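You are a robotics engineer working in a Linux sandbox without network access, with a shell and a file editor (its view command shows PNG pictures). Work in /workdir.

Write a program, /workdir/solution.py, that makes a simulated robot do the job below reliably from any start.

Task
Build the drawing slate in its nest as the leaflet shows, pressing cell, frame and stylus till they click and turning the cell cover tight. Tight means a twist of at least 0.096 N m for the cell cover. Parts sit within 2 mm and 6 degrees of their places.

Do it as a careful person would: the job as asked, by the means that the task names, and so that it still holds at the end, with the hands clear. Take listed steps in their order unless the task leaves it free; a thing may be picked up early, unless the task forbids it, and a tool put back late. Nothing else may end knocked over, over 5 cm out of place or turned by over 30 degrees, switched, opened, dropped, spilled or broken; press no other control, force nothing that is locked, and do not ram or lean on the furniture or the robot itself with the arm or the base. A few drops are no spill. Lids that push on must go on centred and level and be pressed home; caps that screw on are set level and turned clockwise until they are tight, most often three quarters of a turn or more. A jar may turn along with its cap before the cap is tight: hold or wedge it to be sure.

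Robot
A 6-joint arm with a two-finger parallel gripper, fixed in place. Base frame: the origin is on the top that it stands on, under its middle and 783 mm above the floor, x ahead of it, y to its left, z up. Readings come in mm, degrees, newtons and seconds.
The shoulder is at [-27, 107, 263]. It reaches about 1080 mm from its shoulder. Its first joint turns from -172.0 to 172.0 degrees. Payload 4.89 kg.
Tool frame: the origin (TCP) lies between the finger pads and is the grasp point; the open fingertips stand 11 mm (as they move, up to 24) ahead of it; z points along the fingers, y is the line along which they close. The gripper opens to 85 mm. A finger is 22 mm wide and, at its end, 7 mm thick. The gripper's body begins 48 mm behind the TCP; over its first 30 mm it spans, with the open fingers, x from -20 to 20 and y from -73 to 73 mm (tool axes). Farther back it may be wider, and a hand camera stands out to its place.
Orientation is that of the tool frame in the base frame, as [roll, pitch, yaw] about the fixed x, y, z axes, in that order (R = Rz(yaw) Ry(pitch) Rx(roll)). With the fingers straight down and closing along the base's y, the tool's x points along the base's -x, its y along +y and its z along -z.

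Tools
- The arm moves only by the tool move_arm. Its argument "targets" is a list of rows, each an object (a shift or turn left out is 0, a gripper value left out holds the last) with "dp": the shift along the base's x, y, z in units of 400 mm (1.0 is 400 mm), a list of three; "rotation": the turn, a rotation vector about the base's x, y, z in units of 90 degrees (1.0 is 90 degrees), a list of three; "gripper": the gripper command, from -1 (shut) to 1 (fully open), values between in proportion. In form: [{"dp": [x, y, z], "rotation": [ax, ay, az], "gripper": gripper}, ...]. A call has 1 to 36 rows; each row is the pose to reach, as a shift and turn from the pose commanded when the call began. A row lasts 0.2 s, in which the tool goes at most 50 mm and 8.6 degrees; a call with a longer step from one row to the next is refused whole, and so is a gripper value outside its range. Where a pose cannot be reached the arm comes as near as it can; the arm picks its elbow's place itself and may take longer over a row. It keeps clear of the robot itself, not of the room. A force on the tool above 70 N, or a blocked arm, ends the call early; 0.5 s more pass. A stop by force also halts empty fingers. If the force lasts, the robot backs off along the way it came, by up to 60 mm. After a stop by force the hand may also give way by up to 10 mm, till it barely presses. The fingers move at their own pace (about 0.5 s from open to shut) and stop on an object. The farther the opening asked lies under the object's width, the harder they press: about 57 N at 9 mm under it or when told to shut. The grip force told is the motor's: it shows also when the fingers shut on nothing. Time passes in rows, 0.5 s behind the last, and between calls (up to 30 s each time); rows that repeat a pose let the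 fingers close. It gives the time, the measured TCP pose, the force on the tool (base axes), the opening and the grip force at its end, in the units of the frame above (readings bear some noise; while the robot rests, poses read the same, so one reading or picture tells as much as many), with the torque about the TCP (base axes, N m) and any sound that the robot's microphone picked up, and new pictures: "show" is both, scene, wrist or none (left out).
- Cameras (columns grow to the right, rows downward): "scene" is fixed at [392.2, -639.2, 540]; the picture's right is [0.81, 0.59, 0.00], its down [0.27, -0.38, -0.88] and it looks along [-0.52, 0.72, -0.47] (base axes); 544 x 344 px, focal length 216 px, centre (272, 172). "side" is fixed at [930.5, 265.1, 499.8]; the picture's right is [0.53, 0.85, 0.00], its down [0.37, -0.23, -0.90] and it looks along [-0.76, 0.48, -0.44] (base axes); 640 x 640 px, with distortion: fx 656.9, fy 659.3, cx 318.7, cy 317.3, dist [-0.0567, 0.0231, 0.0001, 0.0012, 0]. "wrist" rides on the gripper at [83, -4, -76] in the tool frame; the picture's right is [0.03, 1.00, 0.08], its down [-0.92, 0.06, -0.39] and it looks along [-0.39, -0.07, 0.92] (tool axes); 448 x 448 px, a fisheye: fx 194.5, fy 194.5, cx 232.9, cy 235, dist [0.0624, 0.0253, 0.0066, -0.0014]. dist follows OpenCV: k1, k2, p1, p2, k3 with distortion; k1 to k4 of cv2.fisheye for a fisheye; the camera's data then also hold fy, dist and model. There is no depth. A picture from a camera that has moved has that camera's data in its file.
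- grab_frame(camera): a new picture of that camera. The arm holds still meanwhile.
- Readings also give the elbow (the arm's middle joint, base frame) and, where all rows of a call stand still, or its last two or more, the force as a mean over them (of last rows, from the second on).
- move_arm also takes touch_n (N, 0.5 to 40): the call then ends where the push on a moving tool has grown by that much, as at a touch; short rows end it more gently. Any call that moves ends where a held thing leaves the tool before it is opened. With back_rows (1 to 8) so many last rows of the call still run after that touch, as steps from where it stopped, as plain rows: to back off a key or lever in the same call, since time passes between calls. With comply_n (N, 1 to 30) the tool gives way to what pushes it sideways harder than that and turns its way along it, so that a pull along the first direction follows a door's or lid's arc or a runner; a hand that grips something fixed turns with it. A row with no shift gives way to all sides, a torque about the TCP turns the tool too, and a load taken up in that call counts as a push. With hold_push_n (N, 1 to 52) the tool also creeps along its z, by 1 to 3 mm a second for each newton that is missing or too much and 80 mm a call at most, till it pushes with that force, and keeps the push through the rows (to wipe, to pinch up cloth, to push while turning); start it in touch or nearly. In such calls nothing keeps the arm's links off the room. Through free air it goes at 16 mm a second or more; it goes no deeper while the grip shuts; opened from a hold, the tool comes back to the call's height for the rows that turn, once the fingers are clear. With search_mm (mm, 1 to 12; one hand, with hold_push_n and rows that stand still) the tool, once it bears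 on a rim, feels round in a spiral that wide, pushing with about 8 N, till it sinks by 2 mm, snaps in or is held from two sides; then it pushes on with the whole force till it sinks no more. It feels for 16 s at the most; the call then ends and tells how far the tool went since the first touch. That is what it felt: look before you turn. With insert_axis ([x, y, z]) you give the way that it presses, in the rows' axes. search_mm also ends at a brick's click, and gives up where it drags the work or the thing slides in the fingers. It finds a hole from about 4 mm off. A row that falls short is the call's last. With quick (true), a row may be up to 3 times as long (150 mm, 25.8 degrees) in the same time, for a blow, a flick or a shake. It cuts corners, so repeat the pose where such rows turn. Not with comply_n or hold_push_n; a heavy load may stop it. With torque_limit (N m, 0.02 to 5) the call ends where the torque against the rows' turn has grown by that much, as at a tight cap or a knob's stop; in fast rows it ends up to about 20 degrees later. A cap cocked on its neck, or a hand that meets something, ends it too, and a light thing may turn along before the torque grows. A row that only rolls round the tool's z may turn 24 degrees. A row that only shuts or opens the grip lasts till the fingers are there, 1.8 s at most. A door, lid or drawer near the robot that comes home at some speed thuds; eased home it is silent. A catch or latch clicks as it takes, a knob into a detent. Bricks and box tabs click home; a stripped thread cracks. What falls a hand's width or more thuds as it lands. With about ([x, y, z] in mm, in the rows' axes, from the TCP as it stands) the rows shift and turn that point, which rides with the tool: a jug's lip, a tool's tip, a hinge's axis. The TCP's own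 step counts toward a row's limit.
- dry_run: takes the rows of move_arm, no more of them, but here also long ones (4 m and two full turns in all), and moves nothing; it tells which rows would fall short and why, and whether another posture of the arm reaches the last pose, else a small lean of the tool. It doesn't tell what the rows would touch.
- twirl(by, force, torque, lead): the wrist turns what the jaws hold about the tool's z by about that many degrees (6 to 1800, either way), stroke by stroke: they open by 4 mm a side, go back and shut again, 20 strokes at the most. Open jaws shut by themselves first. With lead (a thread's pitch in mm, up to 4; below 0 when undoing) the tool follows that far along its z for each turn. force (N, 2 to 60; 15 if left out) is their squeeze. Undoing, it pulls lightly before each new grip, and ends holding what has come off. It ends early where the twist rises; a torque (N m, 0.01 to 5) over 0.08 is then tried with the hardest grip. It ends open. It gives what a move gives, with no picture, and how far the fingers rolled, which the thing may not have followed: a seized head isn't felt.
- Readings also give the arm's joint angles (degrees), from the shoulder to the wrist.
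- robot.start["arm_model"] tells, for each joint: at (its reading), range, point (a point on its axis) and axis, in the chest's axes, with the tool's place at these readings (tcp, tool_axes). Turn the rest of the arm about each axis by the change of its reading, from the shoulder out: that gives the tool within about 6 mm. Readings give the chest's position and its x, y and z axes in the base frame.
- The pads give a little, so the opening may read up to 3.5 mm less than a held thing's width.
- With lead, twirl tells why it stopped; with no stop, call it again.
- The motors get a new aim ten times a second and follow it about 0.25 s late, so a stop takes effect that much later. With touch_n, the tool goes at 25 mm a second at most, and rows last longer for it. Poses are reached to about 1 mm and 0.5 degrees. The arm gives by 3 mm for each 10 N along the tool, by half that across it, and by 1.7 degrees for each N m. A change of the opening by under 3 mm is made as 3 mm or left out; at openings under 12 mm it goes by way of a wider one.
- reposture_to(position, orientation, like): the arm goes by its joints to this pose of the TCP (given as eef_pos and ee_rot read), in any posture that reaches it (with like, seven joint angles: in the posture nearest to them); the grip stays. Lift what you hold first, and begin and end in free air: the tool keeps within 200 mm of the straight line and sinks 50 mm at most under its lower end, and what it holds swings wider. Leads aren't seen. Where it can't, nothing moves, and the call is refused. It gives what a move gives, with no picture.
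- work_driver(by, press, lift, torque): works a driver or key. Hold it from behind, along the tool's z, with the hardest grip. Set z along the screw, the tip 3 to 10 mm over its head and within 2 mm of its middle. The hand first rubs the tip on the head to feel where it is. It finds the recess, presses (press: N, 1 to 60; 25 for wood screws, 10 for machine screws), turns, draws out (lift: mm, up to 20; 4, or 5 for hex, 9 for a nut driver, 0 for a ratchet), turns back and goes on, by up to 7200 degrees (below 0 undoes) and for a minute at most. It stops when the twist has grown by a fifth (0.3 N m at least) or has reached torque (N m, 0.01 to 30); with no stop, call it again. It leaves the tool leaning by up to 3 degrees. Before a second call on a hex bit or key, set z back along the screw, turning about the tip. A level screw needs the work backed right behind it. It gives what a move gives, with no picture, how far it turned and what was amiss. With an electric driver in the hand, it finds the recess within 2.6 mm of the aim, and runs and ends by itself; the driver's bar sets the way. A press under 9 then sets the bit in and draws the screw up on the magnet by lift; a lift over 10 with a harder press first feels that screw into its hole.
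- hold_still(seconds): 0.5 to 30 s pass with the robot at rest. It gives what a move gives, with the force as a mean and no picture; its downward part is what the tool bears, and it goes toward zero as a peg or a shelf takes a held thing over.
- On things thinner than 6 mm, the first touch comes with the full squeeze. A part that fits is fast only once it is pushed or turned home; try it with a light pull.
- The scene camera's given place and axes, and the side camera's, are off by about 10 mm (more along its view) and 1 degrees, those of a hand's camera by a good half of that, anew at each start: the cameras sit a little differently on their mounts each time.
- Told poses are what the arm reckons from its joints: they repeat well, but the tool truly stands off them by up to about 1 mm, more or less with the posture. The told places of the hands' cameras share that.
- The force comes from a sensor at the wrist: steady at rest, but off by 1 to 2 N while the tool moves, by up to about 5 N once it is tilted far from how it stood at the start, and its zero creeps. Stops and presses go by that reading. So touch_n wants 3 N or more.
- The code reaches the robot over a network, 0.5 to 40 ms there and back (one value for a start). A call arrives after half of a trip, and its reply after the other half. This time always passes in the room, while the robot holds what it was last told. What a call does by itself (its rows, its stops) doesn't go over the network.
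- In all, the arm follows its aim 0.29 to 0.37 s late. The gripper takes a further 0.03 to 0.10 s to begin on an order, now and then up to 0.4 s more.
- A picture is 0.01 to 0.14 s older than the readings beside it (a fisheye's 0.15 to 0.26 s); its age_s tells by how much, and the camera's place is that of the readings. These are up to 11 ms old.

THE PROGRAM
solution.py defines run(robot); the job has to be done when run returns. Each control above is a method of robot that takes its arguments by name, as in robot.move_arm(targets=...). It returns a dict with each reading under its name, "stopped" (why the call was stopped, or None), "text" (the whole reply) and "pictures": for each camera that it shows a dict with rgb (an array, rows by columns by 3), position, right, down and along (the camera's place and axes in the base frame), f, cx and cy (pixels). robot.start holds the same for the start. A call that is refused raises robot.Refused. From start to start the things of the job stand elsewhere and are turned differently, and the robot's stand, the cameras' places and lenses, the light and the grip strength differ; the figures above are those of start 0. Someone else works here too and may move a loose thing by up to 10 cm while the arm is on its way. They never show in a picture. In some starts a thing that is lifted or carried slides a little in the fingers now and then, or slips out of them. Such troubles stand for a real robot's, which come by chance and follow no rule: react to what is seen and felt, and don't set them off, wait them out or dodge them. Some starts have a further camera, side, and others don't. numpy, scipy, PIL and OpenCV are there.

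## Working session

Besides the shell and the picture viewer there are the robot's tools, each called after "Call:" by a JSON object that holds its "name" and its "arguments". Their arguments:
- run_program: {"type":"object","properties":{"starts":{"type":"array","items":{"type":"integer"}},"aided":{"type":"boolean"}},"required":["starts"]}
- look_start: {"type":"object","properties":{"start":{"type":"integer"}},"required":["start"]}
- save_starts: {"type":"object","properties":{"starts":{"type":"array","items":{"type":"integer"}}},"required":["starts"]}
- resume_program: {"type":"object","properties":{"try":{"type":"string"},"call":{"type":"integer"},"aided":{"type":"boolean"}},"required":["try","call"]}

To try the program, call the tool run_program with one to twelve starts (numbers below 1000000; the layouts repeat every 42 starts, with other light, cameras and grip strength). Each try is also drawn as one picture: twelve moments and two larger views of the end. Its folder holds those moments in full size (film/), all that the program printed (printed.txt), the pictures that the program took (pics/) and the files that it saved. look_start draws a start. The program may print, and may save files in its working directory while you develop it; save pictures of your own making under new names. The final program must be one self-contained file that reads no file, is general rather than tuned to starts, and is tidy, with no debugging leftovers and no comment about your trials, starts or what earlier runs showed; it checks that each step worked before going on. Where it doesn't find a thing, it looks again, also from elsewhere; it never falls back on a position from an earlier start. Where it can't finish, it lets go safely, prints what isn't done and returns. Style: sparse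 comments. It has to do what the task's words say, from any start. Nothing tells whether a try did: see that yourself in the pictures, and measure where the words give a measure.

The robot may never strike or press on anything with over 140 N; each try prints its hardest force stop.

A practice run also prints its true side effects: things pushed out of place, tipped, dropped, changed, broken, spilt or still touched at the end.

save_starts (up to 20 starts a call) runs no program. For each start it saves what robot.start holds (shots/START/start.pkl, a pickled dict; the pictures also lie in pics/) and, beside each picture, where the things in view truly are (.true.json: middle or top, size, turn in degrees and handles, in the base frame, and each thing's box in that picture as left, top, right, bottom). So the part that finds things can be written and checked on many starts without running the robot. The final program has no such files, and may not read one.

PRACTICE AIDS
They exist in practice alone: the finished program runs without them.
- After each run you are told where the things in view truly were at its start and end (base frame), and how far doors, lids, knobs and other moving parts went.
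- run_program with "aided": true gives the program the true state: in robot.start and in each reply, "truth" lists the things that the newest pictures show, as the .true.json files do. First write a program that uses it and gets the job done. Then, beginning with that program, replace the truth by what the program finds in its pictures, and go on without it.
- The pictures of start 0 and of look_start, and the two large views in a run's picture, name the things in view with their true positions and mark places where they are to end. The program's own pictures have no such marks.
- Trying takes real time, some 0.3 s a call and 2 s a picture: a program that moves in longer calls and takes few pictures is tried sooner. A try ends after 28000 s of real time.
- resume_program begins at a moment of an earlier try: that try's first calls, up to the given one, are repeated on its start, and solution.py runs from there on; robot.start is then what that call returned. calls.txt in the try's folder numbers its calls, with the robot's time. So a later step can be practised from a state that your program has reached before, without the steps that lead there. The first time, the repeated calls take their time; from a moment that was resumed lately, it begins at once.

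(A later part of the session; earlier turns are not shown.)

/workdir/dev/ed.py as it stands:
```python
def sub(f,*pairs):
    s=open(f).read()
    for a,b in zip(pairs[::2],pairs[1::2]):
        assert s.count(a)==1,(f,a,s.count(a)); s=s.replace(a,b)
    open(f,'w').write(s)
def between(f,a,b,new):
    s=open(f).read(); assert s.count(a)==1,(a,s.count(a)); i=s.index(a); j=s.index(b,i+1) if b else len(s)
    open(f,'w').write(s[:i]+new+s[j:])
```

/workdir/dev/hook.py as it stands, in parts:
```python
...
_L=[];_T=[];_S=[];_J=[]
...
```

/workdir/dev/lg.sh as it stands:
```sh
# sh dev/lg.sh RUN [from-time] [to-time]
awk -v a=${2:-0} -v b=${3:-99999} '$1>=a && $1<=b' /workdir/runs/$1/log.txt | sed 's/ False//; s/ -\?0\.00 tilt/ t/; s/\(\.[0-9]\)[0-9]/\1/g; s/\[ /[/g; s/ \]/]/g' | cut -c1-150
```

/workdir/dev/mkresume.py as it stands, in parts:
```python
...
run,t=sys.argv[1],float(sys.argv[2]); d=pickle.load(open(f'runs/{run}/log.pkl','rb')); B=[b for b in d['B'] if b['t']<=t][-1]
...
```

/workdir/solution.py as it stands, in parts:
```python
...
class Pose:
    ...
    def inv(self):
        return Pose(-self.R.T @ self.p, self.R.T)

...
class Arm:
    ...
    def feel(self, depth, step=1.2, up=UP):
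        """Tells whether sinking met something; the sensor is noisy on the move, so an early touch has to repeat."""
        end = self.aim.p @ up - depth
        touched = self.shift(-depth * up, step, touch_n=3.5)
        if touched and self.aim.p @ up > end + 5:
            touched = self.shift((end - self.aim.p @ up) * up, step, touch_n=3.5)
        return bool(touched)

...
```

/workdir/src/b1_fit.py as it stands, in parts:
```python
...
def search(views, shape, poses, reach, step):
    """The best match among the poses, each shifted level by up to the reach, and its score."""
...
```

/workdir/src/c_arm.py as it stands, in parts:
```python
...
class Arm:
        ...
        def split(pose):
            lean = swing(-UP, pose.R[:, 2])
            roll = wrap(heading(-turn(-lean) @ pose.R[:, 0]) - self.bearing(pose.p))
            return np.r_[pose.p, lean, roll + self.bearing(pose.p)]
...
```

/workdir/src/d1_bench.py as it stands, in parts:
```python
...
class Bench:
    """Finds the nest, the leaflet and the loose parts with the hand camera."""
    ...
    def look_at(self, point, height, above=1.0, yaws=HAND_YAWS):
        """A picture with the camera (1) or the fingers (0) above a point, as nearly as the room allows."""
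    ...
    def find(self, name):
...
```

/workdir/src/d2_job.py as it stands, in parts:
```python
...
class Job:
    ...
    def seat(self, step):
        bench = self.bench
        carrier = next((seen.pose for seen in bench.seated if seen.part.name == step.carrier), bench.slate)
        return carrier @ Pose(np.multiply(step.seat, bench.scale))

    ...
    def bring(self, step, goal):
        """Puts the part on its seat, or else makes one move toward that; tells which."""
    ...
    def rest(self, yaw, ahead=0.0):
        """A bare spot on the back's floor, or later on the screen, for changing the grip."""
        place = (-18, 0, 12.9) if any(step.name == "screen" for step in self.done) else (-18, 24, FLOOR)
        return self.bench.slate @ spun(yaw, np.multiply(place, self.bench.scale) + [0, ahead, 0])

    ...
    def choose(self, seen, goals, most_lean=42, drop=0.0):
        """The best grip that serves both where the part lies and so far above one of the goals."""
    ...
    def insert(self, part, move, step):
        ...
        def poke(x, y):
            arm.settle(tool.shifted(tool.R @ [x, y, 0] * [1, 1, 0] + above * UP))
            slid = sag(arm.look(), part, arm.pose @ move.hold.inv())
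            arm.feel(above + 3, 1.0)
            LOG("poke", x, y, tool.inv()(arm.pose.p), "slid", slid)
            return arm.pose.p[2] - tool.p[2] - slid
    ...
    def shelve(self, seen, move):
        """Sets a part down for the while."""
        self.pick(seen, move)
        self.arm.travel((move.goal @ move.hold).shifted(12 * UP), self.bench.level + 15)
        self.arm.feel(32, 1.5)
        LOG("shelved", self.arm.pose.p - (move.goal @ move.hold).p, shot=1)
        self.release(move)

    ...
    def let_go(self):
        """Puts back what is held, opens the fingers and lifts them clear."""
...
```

```bash
cd /workdir && cat src/b2_parts.py src/b3_spot.py
```

```text
# ---------------------------------------------------------------- the parts (mm, at nominal size, from their feet)

FLOOR = 2.45
LIGHT, DARK, BLUE, GREEN, YELLOW, RED = (1, 1, 1), (-1, -1, -1), (0, 0, 1), (-0.7, 1, -0.7), (1, 1, -2), (2, -1, -1)


def crest(outline, z, tone=LIGHT, hole=False):
    """The upper edge alone of a wall."""
    return loft(outline, (z - 1, z), solid=False, hole=hole, sharp=True, tone=tone).only(lambda x, y, h: h > z - 0.1)


def ring(outer, inner, z, tone=LIGHT):
    return crest(outer, z, tone) + crest(inner, z, tone, hole=True)


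def tube(outer, inner, heights, tone):
    return loft(circle(outer), heights, solid=False, tone=tone) + loft(circle(inner), heights, hole=True, tone=tone)


RIM = crest(oblong(149.8, 91.7, 7), 8.5, BLUE)
RIBS = (crest(oblong(2.2, 56), 9).at((-61, 0, 0)) + crest(oblong(2.2, 56), 9).at((25, 0, 0))
        + crest(oblong(146.3, 88.2, 5.3), 8.5, hole=True))
for x, y in ((-40, -26), (4, 26)):
    RIBS += ring(circle(23), circle(20.5), 5.5).at((x, 0, 0)) + crest(oblong(15.8, 1.9), 6.6).at((53, y, 0))
LEAFLET = crest(oblong(300, 340, step=4), 2, BLUE).at((150, 170, 0)).only(lambda x, y, z: (x < 100) & (y < 150))
RELIEF = [(oblong(2.2, 56) + [x, 0], 9) for x in (-61, 25)] + [(circle(23) + [x, 0], 5.5) for x in (-40, 4)]
RELIEF += [(oblong(150, 92), FLOOR), (oblong(19, 12) + [16, -37.8], 9)]
for x, y in itertools.product((-1, 1), repeat=2):
    RELIEF += [(oblong(2, 92) + [74 * x, 0], 8.5), (oblong(150, 2) + [0, 45 * y], 8.5),
               (oblong(2, 10) + [50.4 * x - 18, 27 * y], 13), (oblong(10, 2) + [46 * x - 18, 31.3 * y], 13),
               (circle(4) + [66.2 * x, 37.1 * y], 12.2), (circle(3) + [53 + 10.5 * x, -3.25], 12.2),
               (oblong(16, 2) + [53, 26 * y], 6.6)]
SUPPORTS = {"magnet": [circle(11)], "cell": [circle(12)], "board": [oblong(20, 6) + [0, y] for y in (-21, 21)],
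            "screen": [oblong(6, 42) + [x, 0] for x in (-29, 29)]}


@dataclass
class Grip:
    at: tuple           # the point midway between the fingertips
    yaw: float
    width: float
    spare: float        # how much higher the fingers would still hold
    cost: float = 0.0
    seats: bool = True  # whether the fingers have room to open at the seat


@dataclass
class Part:
    """A part as it rests on one face."""
    name: str
    size: tuple
    shape: Shape
    period: int             # the turn that leaves it the same, 0 if it is round
    grips: list
    yaws: range = range(1)  # the turns to try when matching it
    colour: object = None
    fair: float = 0.5       # the score from which a rough match counts
    sure: float = 0.42      # the share of its edges that a close fit has to find
    sunk: float = 0.0       # how much of it the seat hides
    falls: tuple = ()       # the turns that lay it on a side
    body: Pose = None       # its own frame, if it lies on its side

    def scaled(self, k):
        grips = [replace(grip, at=np.multiply(grip.at, k), width=grip.width * k) for grip in self.grips]
        size = np.multiply(self.size, k)
        return replace(self, size=size, shape=self.shape.at(scale=k), sunk=self.sunk * k, grips=grips)

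    def seated(self):
        shape = self.shape.only(lambda x, y, z: (z >= self.sunk) | (abs(self.shape.edges[:, 1, 2]) < 0.1))
        shape.edges[:, 0, 2] = np.maximum(shape.edges[:, 0, 2], self.sunk)
        return replace(self, shape=shape, falls=())

    def postures(self):
        lying = []
        for axis in self.falls:
            R = turn(axis)
            size = abs(R) @ self.size
            body = Pose(UP * size[2] / 2 - R[:, 2] * self.size[2] / 2, R)
            grips = [Grip(share * size * UP, yaw, width, 0.22 * size[2], cost)
                     for yaw, width in ((0, size[1]), (90, size[0])) for share, cost in ((0.22, 0), (0.42, 20))]
            lying.append(replace(self, size=size, shape=self.shape.at(body.p, R), period=360, yaws=range(0, 180, 10),
                                 body=body, grips=grips))
        return [self] + lying


def round_grips(at, width, spare, cost=0.0):
    return [Grip(at, yaw, width, spare, cost) for yaw in range(0, 180, 15)]


def make_parts(k):
    stroke = crest(oblong(10, 1.7, step=0.7), 3.3, DARK).only(lambda x, y, z: abs(x) > 1)
    cell = loft(circle(20), (0, 3.2)) + stroke + stroke.at(R=turn([0, 0, 90]))
    magnet = loft(circle(18), (0, 0.6, 4.4, 5), (0.6, 0, 0, 0.6))
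    board = (loft(oblong(30, 62, 1.5), (0, 1.6), tone=GREEN) + tube(24.7, 21.5, (1.6, 3.6), DARK).at((0, 15.5, 0))
             + tube(18.7, 16.1, (1.6, 4.6), LIGHT).at((0, -18.2, 0)))
    screen = crest(oblong(94, 55.7), 4, DARK)
    slider = loft(oblong(14, 7, step=1.2), (0, 1.1, 15, 17), (0.6, 0, 0, 1), tone=RED)
    key = loft(circle(14), (0, 11.2, 12.6), (0, 0, 1.2), tone=(3, -1, -3))
    frame = loft(oblong(150, 91.7, 7, 3), (0, 5.6, 6.6), (0, 0, 1.2), solid=False, tone=YELLOW)
    for hole, x, y in ((oblong(88.5, 50, step=3), -18, 0), (circle(23.7), 53, 15.5), (circle(16.8), 53, -18.2),
                       (oblong(17, 9.4), 16, -37.8)):
        frame += loft(hole, (4.8, 6.6), hole=True, tone=YELLOW).at((x, y, 0))
    fin = loft(oblong(25, 4.7, step=1.2), (5.8, 13.6), sharp=True, tone=LIGHT).only(lambda x, y, z: z > 13)
    cover = loft(circle(28.2), (3.5, 5.8)) + fin
    stylus = loft(circle(8), (-47, -37.5, 45, 47), (3.3, 0, 0, 1.3), tone=(-2, 1, 1)).at((0, 0, 4), turn([0, 90, 0]))
    board_grips = ([Grip((x, 0, -3.3), 0, 62, 1.8, abs(x + 3.3)) for x in (-3.3, -7, 0)]
                   + [Grip((x, 0, -0.6), 0, 62, 0.8, 35) for x in (-3.3, -12, 8)]
                   + [Grip((0, y, -0.6), 90, 30, 0.8, 45, seats=False) for y in (0, -14, 14)]
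                   + round_grips((0, -18.2, 1.2), 18.7, 1.0, 70))
    slider_grips = [Grip((0, 0, 9), 0, 7, 2.5), Grip((0, 0, 9), 90, 14, 2, 8)]
    screen_grips = [Grip((x, 0, -2), 0, 58, 3, abs(x) / 3) for x in (0, -8, 8, -18, 18)]
    rails = (-6, -35.4), (-20, -35.4), (-40, -35.4), (-6, 35.4), (-28, 35.4)
    frame_grips = [Grip((x, y, 1.7), 0, 20.9, 2, abs(x) / 10) for x, y in rails]
    frame_grips.append(Grip((-68.6, 0, 1.7), 90, 12.8, 2, 8))
    stylus_grips = [Grip((x, 0, 0.8), 0, 8, 1.8, abs(x) / 4) for x in (0, -12, 12)]
    parts = [
        Part("magnet", (18, 18, 5), magnet, 0, round_grips((0, 0, 0.2), 18, 1.5), sunk=2),
        Part("board", (30, 62, 4.6), board, 360, board_grips, range(0, 360, 5), fair=0.27),
        Part("cell", (20, 20, 3.2), cell, 0, round_grips((0, 0, -1.3), 20, 2.0), range(0, 90, 15), fair=0.33, sunk=1.5),
        Part("slider", (14, 7, 17), slider, 180, slider_grips, range(0, 180, 10), is_red, sunk=5.5,
             falls=((0, 90, 0), (90, 0, 0))),
        Part("key", (14, 14, 12.6), key, 0, round_grips((0, 0, 2.5), 14, 4), colour=is_orange, sure=0.47, sunk=3,
             falls=((0, 90, 0),)),
        Part("screen", (96, 58, 4), screen, 180, screen_grips, range(0, 180, 3), fair=0.6, sure=0.62),
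        Part("frame", (150, 92, 6.6), frame, 360, frame_grips, range(0, 360, 180), is_yellow, sure=0.28),
        Part("cover", (28, 28, 13.6), cover, 0, round_grips((0, 0, 1), 28.2, 2.2), range(0, 180, 12), fair=0.4,
             sure=0.5),
        Part("stylus", (94, 8, 8), stylus, 360, stylus_grips, range(0, 360, 180), is_teal),
    ]
    return {part.name: part.scaled(k) for part in parts}


def guises(part):
    """Further ways to make out a part that has fallen on its face, or on something of its own shade."""
    blank = {"shape": part.shape.only(lambda *_: ~part.shape.tone.any(1)), "yaws": range(1)}
    changes = {"magnet": [{"fair": 0.3}],
               "board": [{"fair": 0.15}],
               "cell": [dict(blank, sure=0.47)],
               "key": [{"colour": is_glaring}, {"colour": None, "fair": 0.2}],
               "screen": [{"fair": 0.2}],
               "cover": [dict(blank, sure=0.62)],
               "frame": [{"colour": partial(tinted, hue=hue, spread=20, saturation=0.25)} for hue in (58, 64)]}
    return [replace(part, **change) for change in changes.get(part.name, [])]


def is_red(rgb):
    return tinted(rgb, 355, 20, 0.5)


def is_orange(rgb):
    return tinted(rgb, 32, 20, 0.45)


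def is_glaring(rgb):
    return is_orange(rgb) | tinted(rgb, 56, 20, 0.15, 240)


def is_yellow(rgb):
    return tinted(rgb, 56, 20, 0.25)


def is_teal(rgb):
    return tinted(rgb, 182, 20, 0.38, 95)


def is_green(rgb):
    return tinted(rgb, 150, 28, 0.35, 55)


def is_grey(rgb):
    return rgb.min(-1) > 0.72 * rgb.max(-1)


def is_blue(rgb):
    return tinted(rgb, 220, 30, 0.35)


def calibrate(views, rough, level_known=False):
    """Fits the back's pose and size together with the camera's seat on the hand."""
    mount = views[0].mount
    slate, seat, scale = rough, Pose(mount.p, mount.R), 1.0
    spread = [4, 4, 8, 0.5, 0.5, 0.5, 8, 8, 0 if level_known else 8, 0.03, 0.03, 3, 0.04]
    stages = (RIM, is_blue, (24, 16, 12, 9, 6, 4, 3)), (RIM + RIBS, None, (4, 3, 3, 2, 2, 1.5, 1.5))
    for shape, inside, reaches in stages:
        def build(x):
            mount.p, mount.R = seat.p + x[:3], seat.R @ turn(x[3:6])
            return shape.at(slate.p + x[6:9], turn(x[9:12]) @ slate.R, scale + x[12])
        x, found = fit(views, build, spread, inside, reaches)
        slate, seat, scale = Pose(slate.p + x[6:9], turn(x[9:12]) @ slate.R), Pose(mount.p, mount.R), scale + x[12]
    return slate, scale, found.min()


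def refine(views, shape, pose, spread, inside=None, reaches=(4, 3, 2, 1.5)):
    """Fits a pose; spread is how far it may be out sideways, upward, in tilt and in yaw."""
    def moved(x):
        return Pose(pose.p + x[:3], pose.R @ turn(x[3:]))

    def build(x):
        return shape.at(moved(x).p, moved(x).R)
    x, found = fit(views, build, np.repeat(spread, (2, 1, 2, 1)), inside, reaches)
    return moved(x), found


# ---------------------------------------------------------------- spotting parts

def sweep(plan, shape, yaws):
    """How well a shape's upper edges match at each place of a plan, and at which yaw."""
    smooth = cv2.GaussianBlur(plan.rgb if shape.tone.any() else plan.rgb @ VIVID, (0, 0), 0.7)
    slopes = np.stack([cv2.Sobel(smooth, -1, *order, scale=0.25) for order in ((1, 0), (0, 1))])
    size = np.sqrt((slopes ** 2).sum((0, 3))) + 10
    tones, kinds, counts = np.unique(shape.tone, axis=0, return_inverse=True, return_counts=True)
    maps, scores, pad, n = {}, [], int(60 / plan.step), len(size)
    for yaw in yaws:
        sums = np.zeros((len(tones), n, n), np.float32)
        for (point, _, *faces), kind in zip(shape.edges @ turn([0, 0, yaw]).T, kinds.ravel()):
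            way, tone = round(heading(sum(faces)) / 15) % 24, np.float32(unit(tones[kind]))
            if (way, kind) not in maps:
                across, along = np.tensordot(np.float32(turn([0, 0, 180 - 15 * way])[:2, :2]), slopes, 1)
                step = (across @ tone if tone.any() else norm(across, axis=-1)) - 0.7 * norm(along, axis=-1)
                maps[way, kind] = np.pad(np.maximum(-0.2, step / size) * plan.clear / np.float32(counts[kind]), pad)
            column, row = np.int32(np.round(point[:2] / plan.step)) + pad
            sums[kind] += maps[way, kind][row:row + n, column:column + n]
        scores.append(np.sqrt(np.maximum(sums, 0)).mean(0) ** 2)
    return np.max(scores, 0), np.array(yaws)[np.argmax(scores, 0)]


def spot(view, part, level, free):
    """Where the part may lie on about that level, as rough poses with their scores."""
    shape = part.shape.only(lambda x, y, z: part.shape.shown(1e4 * UP)[0])
    top = part.size[2] * 0.7 if part.colour else shape.edges[:, 0, 2].mean()
    height = view.pose.p[2] - level - top
    plan = Plan(view, Pose([*view.pose.p[:2], level + top]), 2.2 * height, height / 160)
    plan.clear &= free(part, view.pose.p, plan.points)
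    results = []
    if part.colour:
        mask = cv2.medianBlur(np.uint8(part.colour(plan.rgb)), 3)
        for operation in (cv2.MORPH_CLOSE, cv2.MORPH_OPEN):
            mask = cv2.morphologyEx(mask, operation, disc(1.9 / plan.step))
        area = part.size[0] * part.size[1]
        for blob in blobs(plan, mask > 0, area / 8, area * 4):
            miss = min(abs(np.log(np.sort(p.size[:2]) / (blob.width, blob.length))).sum() for p in part.postures())
            results.append((np.exp(-0.7 * miss), Pose(blob.p - top * UP, turn([0, 0, blob.yaw]))))
        return sorted(results, key=lambda result: -result[0])

    def share(mask, size):
        return cv2.blur(np.float32(mask), (int(size / plan.step) | 1,) * 2)
    scores, yaws = sweep(plan, shape.only(lambda x, y, z: np.arange(len(x)) % (len(x) // 90 + 1) == 0), part.yaws)
    if part.name == "board":
        scores *= share(is_green(plan.rgb), 28) > 0.15
    elif part.name == "key":
        scores *= share(is_orange(plan.rgb), 8) > 0.85
    else:
        scores *= share(is_grey(plan.rgb), part.size[1] * 0.6) > 0.85
        scores *= (part.name == "cover") | (share(is_yellow(plan.rgb), 30) < 0.35)
    for _ in range(4):
        _, score, _, cell = cv2.minMaxLoc(scores)
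        results.append((score, Pose(plan.place(cell) - top * UP, turn([0, 0, yaws[cell[::-1]]]))))
        cv2.circle(scores, cell, int(12 / plan.step), 0, -1)
    return [result for result in results if result[0] > part.fair / 2]


def levelled(part, pose):
    """The same pose, but with no roll about the stylus's own axis."""
    if part.name != "stylus":
        return pose
    side = unit(np.cross(UP, pose.R[:, 0]))
    R = np.array([pose.R[:, 0], side, np.cross(pose.R[:, 0], side)]).T
    return Pose(pose(UP * part.size[2] / 2) - R[:, 2] * part.size[2] / 2, R)


def polish(views, part, pose):
    """Fits a part from close by; a tilt is taken only where it plainly fits better."""
    flat, flat_found = refine(views, part.shape, pose, (1.5, 1.5, 0, 4))
    free, free_found = refine(views, part.shape, pose, (1.5, 1.5, 6, 4))
    if part.size[0] > 80 or free_found.mean() > flat_found.mean() + 0.08:
        return levelled(part, free), free_found
    return flat, flat_found


def propped(views, part, pose, found):
    """Tries whether a part that matches poorly leans on something."""
    middle = pose(UP * part.size[2] / 2)
    ray = unit(views[0].pose.p - middle)
    poses = [Pose(middle + rise * ray, turn(tilt * turn([0, 0, way])[0]) @ pose.R) @ Pose(-UP * part.size[2] / 2)
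             for tilt in (10, 20, 32, 45) for way in range(0, 360, 30) for rise in range(-6, 7, 2)]
    leaning, better = refine(views, part.shape, search(views, part.shape, poses, 2, 1)[0], (1.5, 1.5, 8, 8))
    return (leaning, better) if better.mean() > max(0.55, found.mean() + 0.12) else (pose, found)


def measure(views, part, rough):
    """The posture, pose and match of a part that the first of several views has spotted."""
    def best(shape, poses, reach):
        return search(views, shape, poses, reach, 1)[0]
    ray = (rough.p - views[0].pose.p) / (rough.p - views[0].pose.p)[2]
    levels = [rough.shifted(ray * rise) for rise in range(-14, 21, 2)]
    if part.name == "frame":
        starts = [(part, refine(views, part.shape, rough @ spun(yaw), (4, 6, 8, 5), part.colour, (14, 14, 10, 7, 4))[0])
                  for yaw in part.yaws]
    elif part.name == "stylus":
        slants = [q @ Pose(R=turn([0, angle, 0])) for q in levels for angle in range(-15, 16, 5)]
        axis, _ = polish(views, part, best(part.shape, slants, 3))
        ends = part.shape.only(lambda x, y, z: abs(x) > 0.38 * part.size[0])
        starts = [(part, best(ends, [axis @ spun(yaw, (x, 0, 0)) for x in range(-25, 26)], 0)) for yaw in part.yaws]
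    else:
        starts = []
        for posture in part.postures():
            yaws = posture.yaws if part.falls or part.colour else [0]
            starts.append((posture, best(posture.shape, [q @ spun(yaw) for q in levels for yaw in yaws], 2)))
    if part.name == "screen":
        starts.append((part, refine(views, part.shape, starts[0][1], (4, 6, 10, 5), None, (12, 12, 9, 6, 4))[0]))
    results = [(posture, *polish(views, posture, pose)) for posture, pose in starts]
    if part.size[0] < 80 and all(found.mean() < 0.68 for _, _, found in results):
        results = [(result[0], *propped(views, *result)) for result in results]
    return max(results, key=lambda r: r[2].mean() + search(views, r[0].shape, [r[1]], 0, 1)[1])


def sag(view, part, pose):
    """How far a held part has slid down from a pose; the fingers' shadow may spoil its colours."""
    shape = part.shape + Shape(part.shape.edges, part.shape.traits * [1, 0, 0, 0])
    return max(np.arange(0, 7, 0.5), key=lambda z: search([view], shape, [pose.shifted(-z * UP)], 0, 1)[1] - z / 80)


def unevenness(view, pose):
    """How much the middle of a part differs from a smooth shading; a plus sign or a fin makes it large."""
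    grid = corners(range(-5, 6), range(-5, 6), [1])
    shade = view.sample(view.project(pose(grid + 3 * UP))).mean(1)
    return np.std(shade - grid @ np.linalg.lstsq(grid, shade, rcond=None)[0]) / shade.mean()


def chamfer_vote(view, part, pose):
    """Positive where the outline of a lying part has its blunted corners at the end that the pose says."""
    ways = turn(np.outer(np.arange(0, 360, 3), UP))[:, :2, 0]

    def lopsidedness(outline):
        extent = (outline @ ways.T).max(0) + (outline @ ways.T).min(0)
        return extent - ways @ np.linalg.lstsq(ways, extent, rcond=None)[0]
    outlines = [view.project((pose @ spun(yaw))(part.shape.edges[:, 0])) for yaw in (0, 180)]
    middle = view.project(pose(UP * part.size[2] / 2))
    radii = (((np.vstack(outlines) - middle) @ ways.T).max(0) / np.maximum(ways @ ways.T, 1e-3)).min(1)
    offsets = np.arange(-3.5, 3.01, 0.25)
    reds = view.sample(middle + (radii[:, None] + offsets)[..., None] * ways[:, None])[..., 0]
    falls = np.maximum(0, -np.diff(reds)) ** 2
    radii += falls @ (offsets[1:] - 0.125) / (falls.sum(1) + 1e-6)
    said, other, seen = map(lopsidedness, outlines + [middle + radii[:, None] * ways])
    return (2 * seen - said - other) @ (said - other) / ((said - other) @ (said - other))
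```

```bash
cd /workdir && cat dev/build.sh dev/mkresume.py; cat dev/sum.py | head -70; ls; ls dev; ls -d runs/* 2>/dev/null | tail -5
```

```text
cd /workdir
if [ "$1" = final ]; then cat src/*.py | grep -v 'LOG(' > solution.py; else cat src/*.py dev/hook.py > solution.py; fi
if [ "$1" = drop ]; then echo "DROPS='$2'.split(',');COUNT=$3;SEED=${4:-0}" >> solution.py; cat dev/drop.py >> solution.py; fi
python -c "import ast;ast.parse(open('solution.py').read())" && wc -l solution.py
# python dev/mkresume.py RUN T : after build.sh, append the state of RUN at the trouble at time T; prints the call to resume from
from geo import *
import base64
run,t=sys.argv[1],float(sys.argv[2]); d=pickle.load(open(f'runs/{run}/log.pkl','rb')); B=[b for b in d['B'] if b['t']<=t][-1]
st=pickle.load(open(f"shots/{int(run.split('start')[1])%42}/start.pkl",'rb'))
X=dict(B=B,S=d['L'][0]['S'],mount=d['L'][-1]['mount'],balance=d['L'][-1]['balance'],model=st['arm_model'])
open('solution.py','a').write('''
import base64
_X=pickle.loads(base64.b64decode(%r))
def _ri(self,robot):
    robot.start=dict(robot.r.start,pictures=robot.grab_frame(camera='wrist')['pictures'],arm_model=_X['model'],truth=[1]); _i(self,robot)
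    n=len(_X['B']['seated']); self.done,self.todo=self.todo[:n],self.todo[n:%s]
Job.__init__=_ri
def _rb(b,arm):
    B=_X['B']; b.arm=arm; b.slate=Pose(*_X['S'][:2]); b.scale=_X['S'][2]; b.parts=make_parts(b.scale); b.posts=B['posts']; b.to_leaflet=Pose(*B['leaf']); b.surveys=1
    arm.room=lambda p: box_distance(b.to_leaflet(p) - [230, 2, 160], [230, 5, 165]); arm.exits=b.exits; arm.mount=Pose(*_X['mount']); arm.balance=_X['balance']
    un=lambda x: Sighting(b.parts[x['name']],Pose(x['p'],x['R']),x['views'])
    b.leads={n:[un(x) for x in l] for n,l in B['leads'].items()}; b.seated=[un(x) for x in B['seated']]; n=B['seen']['name']; b.strayed={n}
    b.leads[n][0].pose=Pose([*arm.pose.p[:2],b.slate.p[2]])
Bench.__init__=_rb
'''%(base64.b64encode(pickle.dumps(X)),'n+1' if 'all' not in sys.argv else ''))
print([l.split()[0] for l in open(f'runs/{run}/calls.txt') if 'move_arm' in l and float(l.split()[1])<=t+.6][-1])
# python dev/sum.py PREFIX : one-glance verdict of aided runs
from geo import *
SEAT={'slate circuit board':(53,0,9.4,360),'coin cell':(53,15.5,10.3,0),'lock slider':(16,-37.8,10.95,180),'erase key':(53,-18.2,15,0),'screen panel':(-18,0,10.9,180),'slate frame':(0,0,16,360),'cell cover':(53,15.5,20.9,0),'stylus':(-18,36,21.2,360)}
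for f in sorted(glob.glob(f'runs/{sys.argv[1]}*/log.pkl')):
    r=f.split('/')[1]; V,S,k=runlog(r); L=open(f'runs/{r}/log.txt').read().splitlines(); T={}; first={}
    for v in V:
        for t in v.truth: T[t['name']]=t; first.setdefault(t['name'],t)
    bad=[]
    if 'slate back' in T:
        b=T['slate back']; B=spun(b['yaw'],b['centre'])@Pose([0,0,-6.5*k])
        for n,(x,y,z,per) in SEAT.items():
            t=T[n]; d=B.inv()(t['centre'])-np.multiply((x,y,z),k)
            if np.linalg.norm(d)>2 or per and abs(wrap(t['yaw']-b['yaw'],per))>4 or t['tilt']>3 and n!='stylus': bad.append((n,d.round(1).tolist(),t['tilt']))
        for n in ('slate leaflet','slate back'):
            if n in T and np.linalg.norm(np.subtract(T[n]['centre'],first[n]['centre']))>1.8: bad.append((n,'moved',np.subtract(T[n]['centre'],first[n]['centre']).tolist()))
    W=[l.split() for l in L if len(l.split())>2]
    C=pickle.load(open(f,'rb'))['C']
    print(r,'snaps',sum(w[2]=='HEIGHT' and 'snap' in w[-1] for w in W),'twist',[w[3] for w in W if w[2]=='twist'][-1:],'repokes',sum(w[2]=='poke' and w[3:5]!=['0','0'] for w in W),'slid',[w[0]+':'+w[-1] for w in W if w[2]=='poke' and w[-2]=='slid' and float(w[-1])>1.9],
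      'cost',[w[0]+':'+w[3][:-3] for w in W if w[2]=='choose' and float(w[3])>25],'Fmax',round(max(np.linalg.norm(c['ft_force']) for c in C)),bad or 'ok')
    for l in L:
        if 'TROUBLE' in l or 'Error' in l: print('   ',l[:100].replace('TROUBLE ',''))
bak
dev
pics
runs
shots
solution.py
src
start0
v
at.py
ba0.py
base0.py
build.sh
cal.pkl
calls.py
cam0.py
drop.py
e.py
ed.py
evalcheck.py
evalspot.py
exp1.py
exp2.py
exp_cov.py
geo.py
hook.py
hop.py
leaf.pkl
leaf.py
leaf2.py
lg.sh
lib.py
mkcal.py
mkresume.py
mont.py
ov.py
show.py
slides.py
stray.py
sum.py
survey.py
t.py
t2.py
trk.py
unused.py
x0.npy
runs/049_start83
runs/049_start96
runs/050_start81
runs/051_start81
runs/052_start81
```

```bash
cd /workdir && cat dev/exp_cov.py; cat dev/hook.py 2>/dev/null | head -80; cat dev/hop.py
```

```text
def run(robot):
    robot.start['pictures']=robot.grab_frame(camera='wrist')['pictures']; arm=Arm(robot); top=arm.pose; w=arm.gap; last=[None]; out=[]
    def T(tag):
        t={x['name']:x for x in robot.grab_frame(camera='wrist')['truth']}; k=t['erase key']; c=t['cell cover']; s=t.get('lock slider',k)
        out.append('%s z%.1f F%.0f k%d/%d c%d/%d%s'%(tag,arm.pose.p[2]-top.p[2],arm.reply['ft_force'][2],k['yaw'],k['tilt'],c['centre'][2],c['tilt'],arm.sounds)); arm.sounds=''
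    def go(z,step=1.0): g=top.shifted(z*UP); arm.follow(arm.line(arm.aim,g,step)+[g]*2)
    T('0')
    for i,d in enumerate((1.5,1.5,1,1,1,.6,.6,2)):
        go(-8.2+d); T('|low')
        arm.jaws(w+5); T('open')
        go(-8.2); arm.jaws(w-4); go(0); T('up')
    print('; '.join(out))


# ---- dev hook
import pickle,traceback
np.set_printoptions(suppress=True,precision=2,linewidth=200)
NAMES=dict(magnet='round magnet',cell='coin cell',cover='cell cover',key='erase key',slider='lock slider',stylus='stylus',board='slate circuit board',screen='screen panel',frame='slate frame')
_L=[];_T=[];_S=[];_J=[]
def _look(self):
    r=self.robot.grab_frame(camera='wrist'); pic=r['pictures']['wrist']
    _L.append(dict(tag='',pic=pic,p=self.pose.p,R=self.pose.R,gap=self.gap,truth=r.get('truth'),mount=(self.mount.p.copy(),self.mount.R.copy()),balance=self.balance))
    v=View(pic,self.pose,self.gap,self.mount,self.balance); v.i=len(_L)-1
    return v
Arm.look=_look
def LOG(*a,sight=None,shot=0):
    job=_J[0]; arm=job.arm; a=list(a)
    if shot and arm.robot.start.get('truth'): 
        arm.look(); n=job.holding; _L[-1]['tag']=n+':'+a[0]
        T=[t for t in _L[-1]['truth'] if t['name']==NAMES[n]]
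        if T:
            t=min(T,key=lambda t:np.linalg.norm(t['centre']-arm.pose.p)); a+=['| hand',arm.pose.inv()(t['centre'])-[0,0,tip_length(arm.gap)],round(wrap(t['yaw']-arm.pose.yaw)),'tilt',t['tilt']]
    if sight:
        _S.append(dict(tag=a[0],name=sight.part.name,p=sight.pose.p,R=sight.pose.R,size=sight.part.size,views=[v.i for v in sight.views]))
        T=[t for t in _L[-1]['truth'] or [] if t['name']==NAMES[sight.part.name]]
        if T:
            c=sight.pose(UP*sight.part.size[2]*(1 if sight.part.name=='frame' else .5)); t=min(T,key=lambda t:np.linalg.norm(t['centre']-c))
            a+=['| err',c-t['centre'],wrap(sight.pose.yaw-t['yaw'],sight.part.period or 1e-3),'tilt',t['tilt']]
    _T.append(f"{arm.reply['time']:5.0f} #{len(_L)-1} "+' '.join(f'{x:.2f}' if isinstance(x,float) else ' '.join(str(x).split()) for x in a))
_B=[]
def _pk(s): return dict(name=s.part.name,body=None if not s.part.body else s.part.body.R,p=s.pose.p,R=s.pose.R,views=s.views and [getattr(v,'i',v) for v in s.views])
_unc=Job.uncovered
def _u(self,name):
    seen=_unc(self,name); b=self.bench
    _B.append(dict(t=self.arm.reply['time'],seen=_pk(seen),leads={n:[_pk(s) for s in l] for n,l in b.leads.items()},seated=[_pk(s) for s in b.seated],posts=list(b.posts),leaf=(b.to_leaflet.p,b.to_leaflet.R)))
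    return seen
Job.uncovered=_u
_pick=Job.pick
def _p(self,seen,*a): self.holding=seen.part.name; return _pick(self,seen,*a)
Job.pick=_p
_init=Job.__init__
def _i(self,robot): _init(self,robot); _J.append(self)
Job.__init__=_i
_C=[]
class _Spy:
    def __init__(s,r): s.r=r
    def __getattr__(s,n): return getattr(s.r,n)
    def move_arm(s,**k):
        r=s.r.move_arm(**k); T=k.pop('targets')
        _C.append(dict({n:r.get(n) for n in ('time','eef_pos','ee_rot','ft_force','moment','finger_gap','grasp_force','stopped','heard','text')},n=len(T),last=T[-1],opt=k))
        return r
_run=run
def run(robot):
    try: _run(_Spy(robot))
    except Exception: _T.append(traceback.format_exc()); print(traceback.format_exc()[-500:])
    b=_J[0].bench
    if b: _L[0]['S']=(b.slate.p,b.slate.R,b.scale)
    pickle.dump(dict(L=_L,S=_S,C=_C,B=_B),open('log.pkl','wb')); open('log.txt','w').write('\n'.join(_T)+'\n')
    print('troubles',sum('TROUBLE' in t for t in _T))
import glob,pickle,re,sys,numpy as np
row=[]
for f in sorted(glob.glob(f'runs/{sys.argv[1]}*/log.txt')):
    r=f.split('/')[1]
    if int(r[:3])<33: continue
    T=open(f).read().splitlines(); name=None; D=None
    for l in T:
        w=l.split()
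        if len(w)>3 and w[2]=='inspect': name=w[3]
        if len(w)>3 and w[2]=='choose': yaw=w[-1]
        if len(w)>3 and w[2]=='poke' and name=='cover':
            D=D or pickle.load(open(f[:-3]+'pkl','rb')); L=D['L']; i=int(w[1][1:])
            def g(i,n,step):
                for j in range(i,i+4*step,step):
                    for t in (L[j]['truth'] or []) if 0<=j<len(L) else []:
                        if t['name']==n: return t
            a,b=g(i,'erase key',-1),g(i+1,'erase key',1); c,d=g(i,'cell cover',-1),g(i+1,'cell cover',1)
            if a and b: row.append('%s y%d key%d cov%d'%(r.replace('_start','/')[1:],float(yaw),(b['yaw']-a['yaw']+180)%360-180,(d['yaw']-c['yaw']+180)%360-180))
print('; '.join(row))
```

```bash
cd /workdir && cat > dev/t.py <<'E'
import glob,re,numpy as np
Z=[]
for f in sorted(glob.glob('runs/0[34]*/log.txt')):
    r=f.split('/')[1]
    if int(r[:3])<33: continue
    name=None
    for l in open(f):
        w=l.split()
        if len(w)>3 and w[2]=='inspect': name=w[3]
        if len(w)>3 and w[2]=='choose': lean=float(w[w.index('lean')+1])
        if len(w)>3 and w[2]=='poke' and name=='cover':
            v=np.array(re.search(r'\[(.*?)\]',l).group(1).split(),float)
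            Z.append((lean,*v))
Z=np.array(Z); print(len(Z)); print(np.sort(-Z[:,3]).round(1)); print(np.sort(Z[:,0]).round())
E
python dev/t.py; sh dev/lg.sh 049_start81 660 720
```

```text
71
[0.4 0.7 1.  1.  1.  1.  1.1 1.1 1.1 1.2 1.2 1.3 1.4 1.4 1.4 1.4 1.4 1.4
 1.4 1.4 1.5 1.5 1.5 1.5 1.5 1.5 1.6 1.6 1.6 1.6 1.6 1.6 1.6 1.7 1.7 1.7
 1.7 1.7 1.7 1.8 1.9 1.9 1.9 1.9 2.  2.  2.  2.  2.  2.  2.1 2.1 2.2 2.2
 2.2 2.2 2.2 2.3 2.3 2.6 2.6 2.7 3.3 3.3 3.6 6.2 6.4 6.8 6.8 6.8 7. ]
[ 0.  0.  0.  0.  0.  0.  0.  0.  0.  0.  0.  0.  0.  0.  0.  0.  0.  0.
  0.  0.  0.  0.  0.  0.  0.  0.  0.  0.  0.  0.  0.  0.  0.  0.  0.  0.
  0.  0.  0.  0.  0.  0.  0.  0.  0.  0.  0.  0.  0.  0.  0.  0.  0.  0.
  0.  0.  0.  0.  0.  6.  6.  6.  6.  6. 12. 12. 12. 12. 18. 30. 30.]
  662 #85 inspect frame [0.3 -0.5 10.5] 0.1 0.3 [0.7 0.6] | err [-0.2 0.1 0.6] 0.4 tilt 0
  662 #85 CHECK frame [0.3 -0.5 0.6] 0.1 0.4
  668 #87 inspect cover [70.5 -155.8 -2.5] -1.4 0.0 [0.8 0.6] | err [0.4 -0.6 -0.6] t 0
  668 #87 choose 2.0 29.3 [0. 0. 24.7] lean 0.0 yaw -59.9
  672 #88 pre [0.0 -0.0 -0.2] [0.8 0.6 0.5] | err [0.4 -0.7 -0.8] t 0
  681 #89 grip [0.3 -0. 0.1] -0.1 21.1 | hand [0.4 -0.0 -7.0] 74 tilt 0
  687 #90 carried -0.1 | hand [-0.0 -0. -6.5] 75 tilt 0
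  695 #91 poke 0 0 [0.2 0.0 -1.7] slid 0.0
  711 #93 inspect cover [55.2 16.3 16.4] 16.4 0.0 [0.8 0.5] | err [-0.6 -0.3 -0.2] t 0
  711 #93 CHECK cover [-0.1 0.6 1.8] 16.3 0.0
```

```bash
cd /workdir && cat > dev/t.py <<'E'
import glob,re,numpy as np
for f in sorted(glob.glob('runs/0[34]*/log.txt')):
    r=f.split('/')[1]
    if int(r[:3])<33: continue
    name=None;out=[];big=0
    for l in open(f):
        w=l.split()
        if len(w)>3 and w[2]=='inspect': name=w[3]
        if len(w)>3 and name=='cover' and w[2] in('poke','carried','CHECK'):
            out.append(' '.join(w[2:]))
            if w[2]=='poke': big|=-float(re.search(r'\[(.*?)\]',l).group(1).split()[2])>3
    if big: print(r,' ;; '.join(out)[:420])
E
python dev/t.py
```

```text
034_start18 carried 0.25 | hand [-0.31 1.12 -4.17] 165 tilt 1 ;; poke 0 0 [-1.72 0.4 -3.59] slid 0.00 ;; CHECK cover [0.52 0.7 0.4 ] -1.08 0.00
035_start28 carried -0.13 | hand [ 0.71 -0.02 -6.74] 32 tilt 1 ;; poke 0 0 [-0.13 0.28 -3.3 ] slid 0.00 ;; CHECK cover [ 0.21 -0.14 1.65] -13.49 0.00
035_start30 carried -0.17 | hand [-0.08 0.44 -5.03] 150 tilt 1 ;; poke 0 0 [-0.2 0.62 -3.3 ] slid 2.00 ;; CHECK cover [0.45 0.31 2.38] 90.72 0.00
043_start48 carried 0.48 | hand [0.07 0. 0.08] -93 tilt 179 ;; poke 0 0 [-0.02 -0.01 -6.75] slid 0.50 ;; poke 1.20 0 [ 0.77 -0.25 -6.25] slid 0.00 ;; poke -1.20 0 [-1.1 0.53 -6.85] slid 0.00 ;; poke 0 1.10 [ 0.22 1.36 -6.95] slid 0.00 ;; poke 0 -1.10 [ 0.01 -1.9 -6.35] slid 0.00 ;; poke 2.50 0 [ 2.5 0.69 -6.85] slid 2.00 ;; carried 0.48 | hand [-0.56 -0.17 -6.52] -165 tilt 0 ;; poke 0 0 [ 0.2 -0.16 -1.64] slid 0.50 ;; CHECK cove
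```

```bash
cd /workdir && cat > dev/e.py <<'E'
from ed import *
f='src/d2_job.py'
sub(f,'''            arm.feel(above + 3, 1.0)
''','''            arm.feel(above - slid - 3.2 if part.name == "cover" else above + 3, 1.0)  # a held cover jolts the frame
''')
E
python dev/e.py; cat > dev/exp_cov.py <<'E'

def _build(self):
    self.bench=Bench(self.arm); arm=self.arm; step=self.todo[0]; goal=self.seat(step); out=[]
    def T():
        self.bench.look_at(goal.p,55); t={x['name']:x for x in _L[-1]['truth']}; k=t['erase key']; c=t['cell cover']
        return 'k%d/%d c%s/%d'%(k['yaw'],k['tilt'],np.round(goal.inv()(c['centre']),1).tolist(),c['tilt'])
    out.append(T()[:8])
    for i in range(N):
        self.arm.sounds, self.regrips, self.doubts, self.threaded = "", 0, 2, False; self.bench.strayed=set()
        try:
            self.bring(step,goal); out.append([t for t in _T if ' poke ' in t][-1].split(' 0 0 ')[-1].split('slid')[0]+T()+arm.sounds)
            seen=self.bench.find('cover'); self.shelve(seen,self.choose(seen,[(0,self.rest(37*i))]+[(20,self.rest(y)) for y in range(0,360,30)]))
        except Trouble as e: out.append(str(e)); self.let_go()
    print('\n'.join(out))
Job.build=_build
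E
sh dev/build.sh; python dev/mkresume.py 049_start81 668; echo "N=10" >> solution.py; cat dev/exp_cov.py >> solution.py
```

```text
1702 solution.py
383
```

Call:
{"name": "resume_program", "arguments": {"try": "049_start81", "call": 383, "aided": true}}

```text
start 81: the program ran to its end; ended at 1551 s after 551 calls; force stops 0; side effects: none; picture: runs/053_start81/film.png
truly, at the start (base frame, mm): round magnet middle [741.0, 37.0, 9.0], turned 14.0 degrees; round magnet middle [831.0, 64.0, 9.0], turned 8.0 degrees; slate circuit board middle [629.0, 85.0, 11.0], turned -6.0 degrees; erase key middle [998.0, 49.0, 0.0], turned -54.0 degrees; lock slider middle [876.0, 159.0, 11.0], turned -53.0 degrees; screen panel middle [507.0, 83.0, 10.0], turned -175.0 degrees; coin cell middle [924.0, 87.0, 8.0], turned 6.0 degrees; slate frame middle [557.0, 240.0, 10.0], turned 118.0 degrees; cell cover middle [876.0, 68.0, 7.0], turned -173.0 degrees; stylus middle [487.0, -16.0, 4.0], turned 169.0 degrees; slate parts board middle [555.0, 118.0, 3.0], turned 3.0 degrees
truly, at the end (base frame, mm): round magnet middle [786.0, 210.0, 7.0], turned 47.0 degrees; round magnet middle [740.0, 203.0, 7.0], turned 41.0 degrees; slate circuit board middle [836.0, 219.0, 12.0], turned 9.0 degrees; erase key middle [839.0, 201.0, 18.0], turned -80.0 degrees; lock slider middle [805.0, 173.0, 14.0], turned -171.0 degrees; screen panel middle [763.0, 206.0, 14.0], turned -171.0 degrees; coin cell middle [834.0, 235.0, 13.0], turned 9.0 degrees; slate frame middle [782.0, 210.0, 19.0], turned 9.0 degrees; cell cover middle [764.0, 206.0, 23.0], turned 162.0 degrees; stylus middle [487.0, -16.0, 4.0], turned 169.0 degrees; slate back middle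 [782.0, 210.0, 9.0], turned 9.0 degrees; small parts board middle [855.0, 65.0, 0.0], turned 14.0 degrees; slate parts board middle [555.0, 118.0, 3.0], turned 3.0 degrees; slate leaflet middle [1104.0, 271.0, 130.0], turned 8.0 degrees; battery middle [561.0, 451.0, 4.0], turned -167.0 degrees; toy handle number two middle [558.0, 462.0, 0.0], turned -167.0 degrees
k-73/0 c
[-0.2 -0.17 -1.29] k-75/0 c[70.2, -155.1, -4.7]/0
[ 0.21 -0.55 -1.5 ] k-75/0 c[-19.6, 0.7, 11.0]/0
[-0.17 -0.02 -0.8 ] k-75/0 c[-20.6, 0.8, 11.0]/0
[ 0.16 -0.7 -0.77] k-74/0 c[-18.5, 1.5, 11.0]/0
[ 0.56 0.1 -1.06] k-74/0 c[-19.8, -0.3, 11.0]/0
[ 0.13 -0.04 -1.01] k-76/0 c[-18.6, 0.5, 11.0]/0
[ 0.38 -0.13 -0.79] k-76/0 c[-19.9, -1.3, 11.0]/0
[-0.51 -0.22 -1.43] k-80/0 c[-18.8, -0.5, 11.0]/0
[ 0.29 0.32 -1.04] k-80/0 c[-19.8, -0.3, 11.0]/0
[-0.01 0.09 -1.27] k-80/0 c[-17.8, -0.6, 11.0]/0
troubles 0
```

```bash
cd /workdir && sh dev/build.sh; python dev/mkresume.py 049_start81 669; echo "N=10" >> solution.py; cat dev/exp_cov.py >> solution.py
```

```text
1702 solution.py
383
```

Call:
{"name": "resume_program", "arguments": {"try": "049_start81", "call": 383, "aided": true}}

```text
start 81: the program ran to its end; ended at 2118 s after 975 calls; force stops 0; side effects: none; picture: runs/054_start81/film.png
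truly, at the start (base frame, mm): round magnet middle [741.0, 37.0, 9.0], turned 14.0 degrees; round magnet middle [831.0, 64.0, 9.0], turned 8.0 degrees; slate circuit board middle [629.0, 85.0, 11.0], turned -6.0 degrees; erase key middle [998.0, 49.0, 0.0], turned -54.0 degrees; lock slider middle [876.0, 159.0, 11.0], turned -53.0 degrees; screen panel middle [507.0, 83.0, 10.0], turned -175.0 degrees; coin cell middle [924.0, 87.0, 8.0], turned 6.0 degrees; slate frame middle [557.0, 240.0, 10.0], turned 118.0 degrees; cell cover middle [876.0, 68.0, 7.0], turned -173.0 degrees; stylus middle [487.0, -16.0, 4.0], turned 169.0 degrees; slate parts board middle [555.0, 118.0, 3.0], turned 3.0 degrees
truly, at the end (base frame, mm): erase key middle [800.0, 228.0, 20.0], turned 21.0 degrees; lock slider middle [834.0, 201.0, 19.0], turned -67.0 degrees; screen panel middle [812.0, 153.0, 23.0], turned -67.0 degrees; slate frame middle [804.0, 170.0, 26.0], turned 113.0 degrees; cell cover middle [768.0, 215.0, 28.0], turned 160.0 degrees; stylus middle [487.0, -16.0, 4.0], turned 169.0 degrees; slate back middle [805.0, 169.0, 16.0], turned 113.0 degrees; small parts board middle [859.0, 53.0, 0.0], turned 9.0 degrees; slate parts board middle [555.0, 118.0, 3.0], turned 3.0 degrees; slate leaflet middle [1136.0, 252.0, 130.0], turned 17.0 degrees; battery middle [561.0, 451.0, 4.0], turned -167.0 degrees; front shell middle [835.0, 537.0, 4.0], turned 2.0 degrees; battery middle [880.0, 532.0, 4.0], turned -176.0 degrees; toy handle number two middle [558.0, 462.0, 0.0], turned -167.0 degrees; toy handle number three middle [879.0, 544.0, 0.0], turned -176.0 degrees; front shell middle [516.0, 449.0, 4.0], turned 11.0 degrees
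k-73/0 c
[ 0.11 0.27 -3.15] k-73/0 c[-0.6, 0.0, 9.2]/0
[ 0.2 0.1 -9.58] k-165/9 c[-9.5, 13.7, 21.2]/9
[ -0.2 0.24 -10.97] k96/7 c[2.0, -75.5, 20.2]/7
[ 0.2 -0.02 -10.38] k61/6 c[-10.3, -64.3, 20.2]/6
[-0.22 0.37 -9.14] k63/6 c[-16.3, -69.4, 16.2]/6
[ 0.26 -0.06 -9.46] k155/0 c[-25.0, -24.3, 16.2]/0
 1663 #151 poke -1.20 0 [-1.96 0.28 -9.45] k-133/0 c[0.2, -1.1, 16.2]/0
[-0.07 -0.44 -8.68] k-3/0 c[0.2, -1.1, 16.2]/0
[ -0.08 -0.6 -10.3 ] k1/0 c[-0.8, -1.0, 16.2]/0
[-0.16 0.18 -8.07] k57/8 c[-12.0, -55.9, 22.2]/8
troubles 0
```

```bash
cd /workdir && cat runs/052_start81/printed.txt; echo; cat runs/051_start81/printed.txt | head -c 1500; echo; sh dev/lg.sh 054_start81 700 790 | cut -c1-150
```

```text
0 z0.0 F-0 k-73/0 c34/0; |low z-6.5 F0 k-73/0 c28/0; open z-6.5 F0 k-73/0 c26/0; up z0.2 F-1 k-73/0 c34/0; |low z-6.5 F-1 k-73/0 c28/0; open z-6.5 F-0 k-73/0 c26/0; up z-0.4 F-0 k-73/0 c34/0; |low z-7.0 F-0 k-73/0 c27/0; open z-7.0 F-0 k-73/0 c26/0; up z0.1 F-0 k-73/0 c34/0; |low z-6.8 F-0 k-73/0 c27/0; open z-6.9 F-0 k-73/0 c26/0; up z-0.1 F-0 k-73/0 c34/0; |low z-6.9 F0 k-73/0 c27/0; open z-7.0 F0 k-73/0 c26/12; up z0.1 F-0 k-73/0 c34/12; |low z-7.4 F-0 k-73/0 c27/12; open z-7.5 F0 k-73/0 c26/19; up z0.1 F-0 k-73/0 c34/19; |low z-7.1 F-0 k-73/0 c26/19; open z-7.1 F-0 k-73/0 c25/23; up z0.5 F-0 k-73/0 c34/23; |low z-5.8 F-1 k-73/0 c28/23; open z-5.8 F-0 k-73/0 c25/20; up z0.1 F-0 k-73/0 c33/20

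0 z0.0 F-0 k-73/0 c34/0; touch z-8.3 F0 k-34/144 c26/0; up z-0.2 F-0 k-35/144 c34/0; touch z-8.1 F1 k-36/143 c26/0; up z-0.3 F-1 k-36/143 c34/0; touch z-8.5 F1 k-36/144 c26/0; open z-8.3 F-0 k-36/144 c26/0; shut z-8.1 F-0 k-35/146 c26/0; up z0.3 F-0 k-35/146 c34/0; touch z-8.2 F0 k-28/180 c26/0; open z-8.2 F-0 k-28/180 c26/0; shut z-8.1 F-0 k-28/180 c26/0; up z-0.2 F-2 k-28/180 c33/0; touch z-7.9 F1 k-28/180 c26/0; open z-7.9 F0 k-28/180 c26/0; shut z-7.8 F0 k-28/180 c26/0; up z-0.9 F-2 k-28/180 c33/0; touch z-8.1 F0 k-28/180 c26/0

  701 #6 poke 0 0 [0.1 0.2 -3.1] slid 0.0
  719 #9 inspect cover [54.8 15.8 16.2] 16.2 0.0 [0.7 0.5] | err [-0.0 0.0 -0.4] t 0
  719 #9 choose 60.0 29.3 [0. 0. 24.7] lean 0.0 yaw -75.0
  723 #10 pre [0.2 -0.0 -0.2] [0.7 0.6 0.6] | err [0.2 0.0 -0.7] t 0
  742 #11 grip [0.4 0. -0.2] -0.1 17.2 | hand [-0.2 -0.6 -6.5] 74 tilt 0
  748 #12 shelved [0.3 0.7 10.3] | hand [-0.5 -0.2 -6.7] 75 tilt 0
  757 #14 inspect cover [-16.2 1.1 24.] 0.7 0.0 [0.8 0.5] | err [-0.7 -0.9 -0.7] t 0
  757 #14 choose 2.8 29.3 [0. 0. 24.7] lean 0.0 yaw -59.9
  763 #15 pre [0.0 0.0 0.0] [0.7 0.5 0.6] | err [-0.7 -0.9 -0.7] t 0
  778 #16 grip [0.1 -0. -0.2] -0.1 16.8 | hand [-0.7 -0.1 -6.5] -1 tilt 0
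  783 #17 carried -0.1 | hand [-0.7 0.0 -5.8] -1 tilt 0
```

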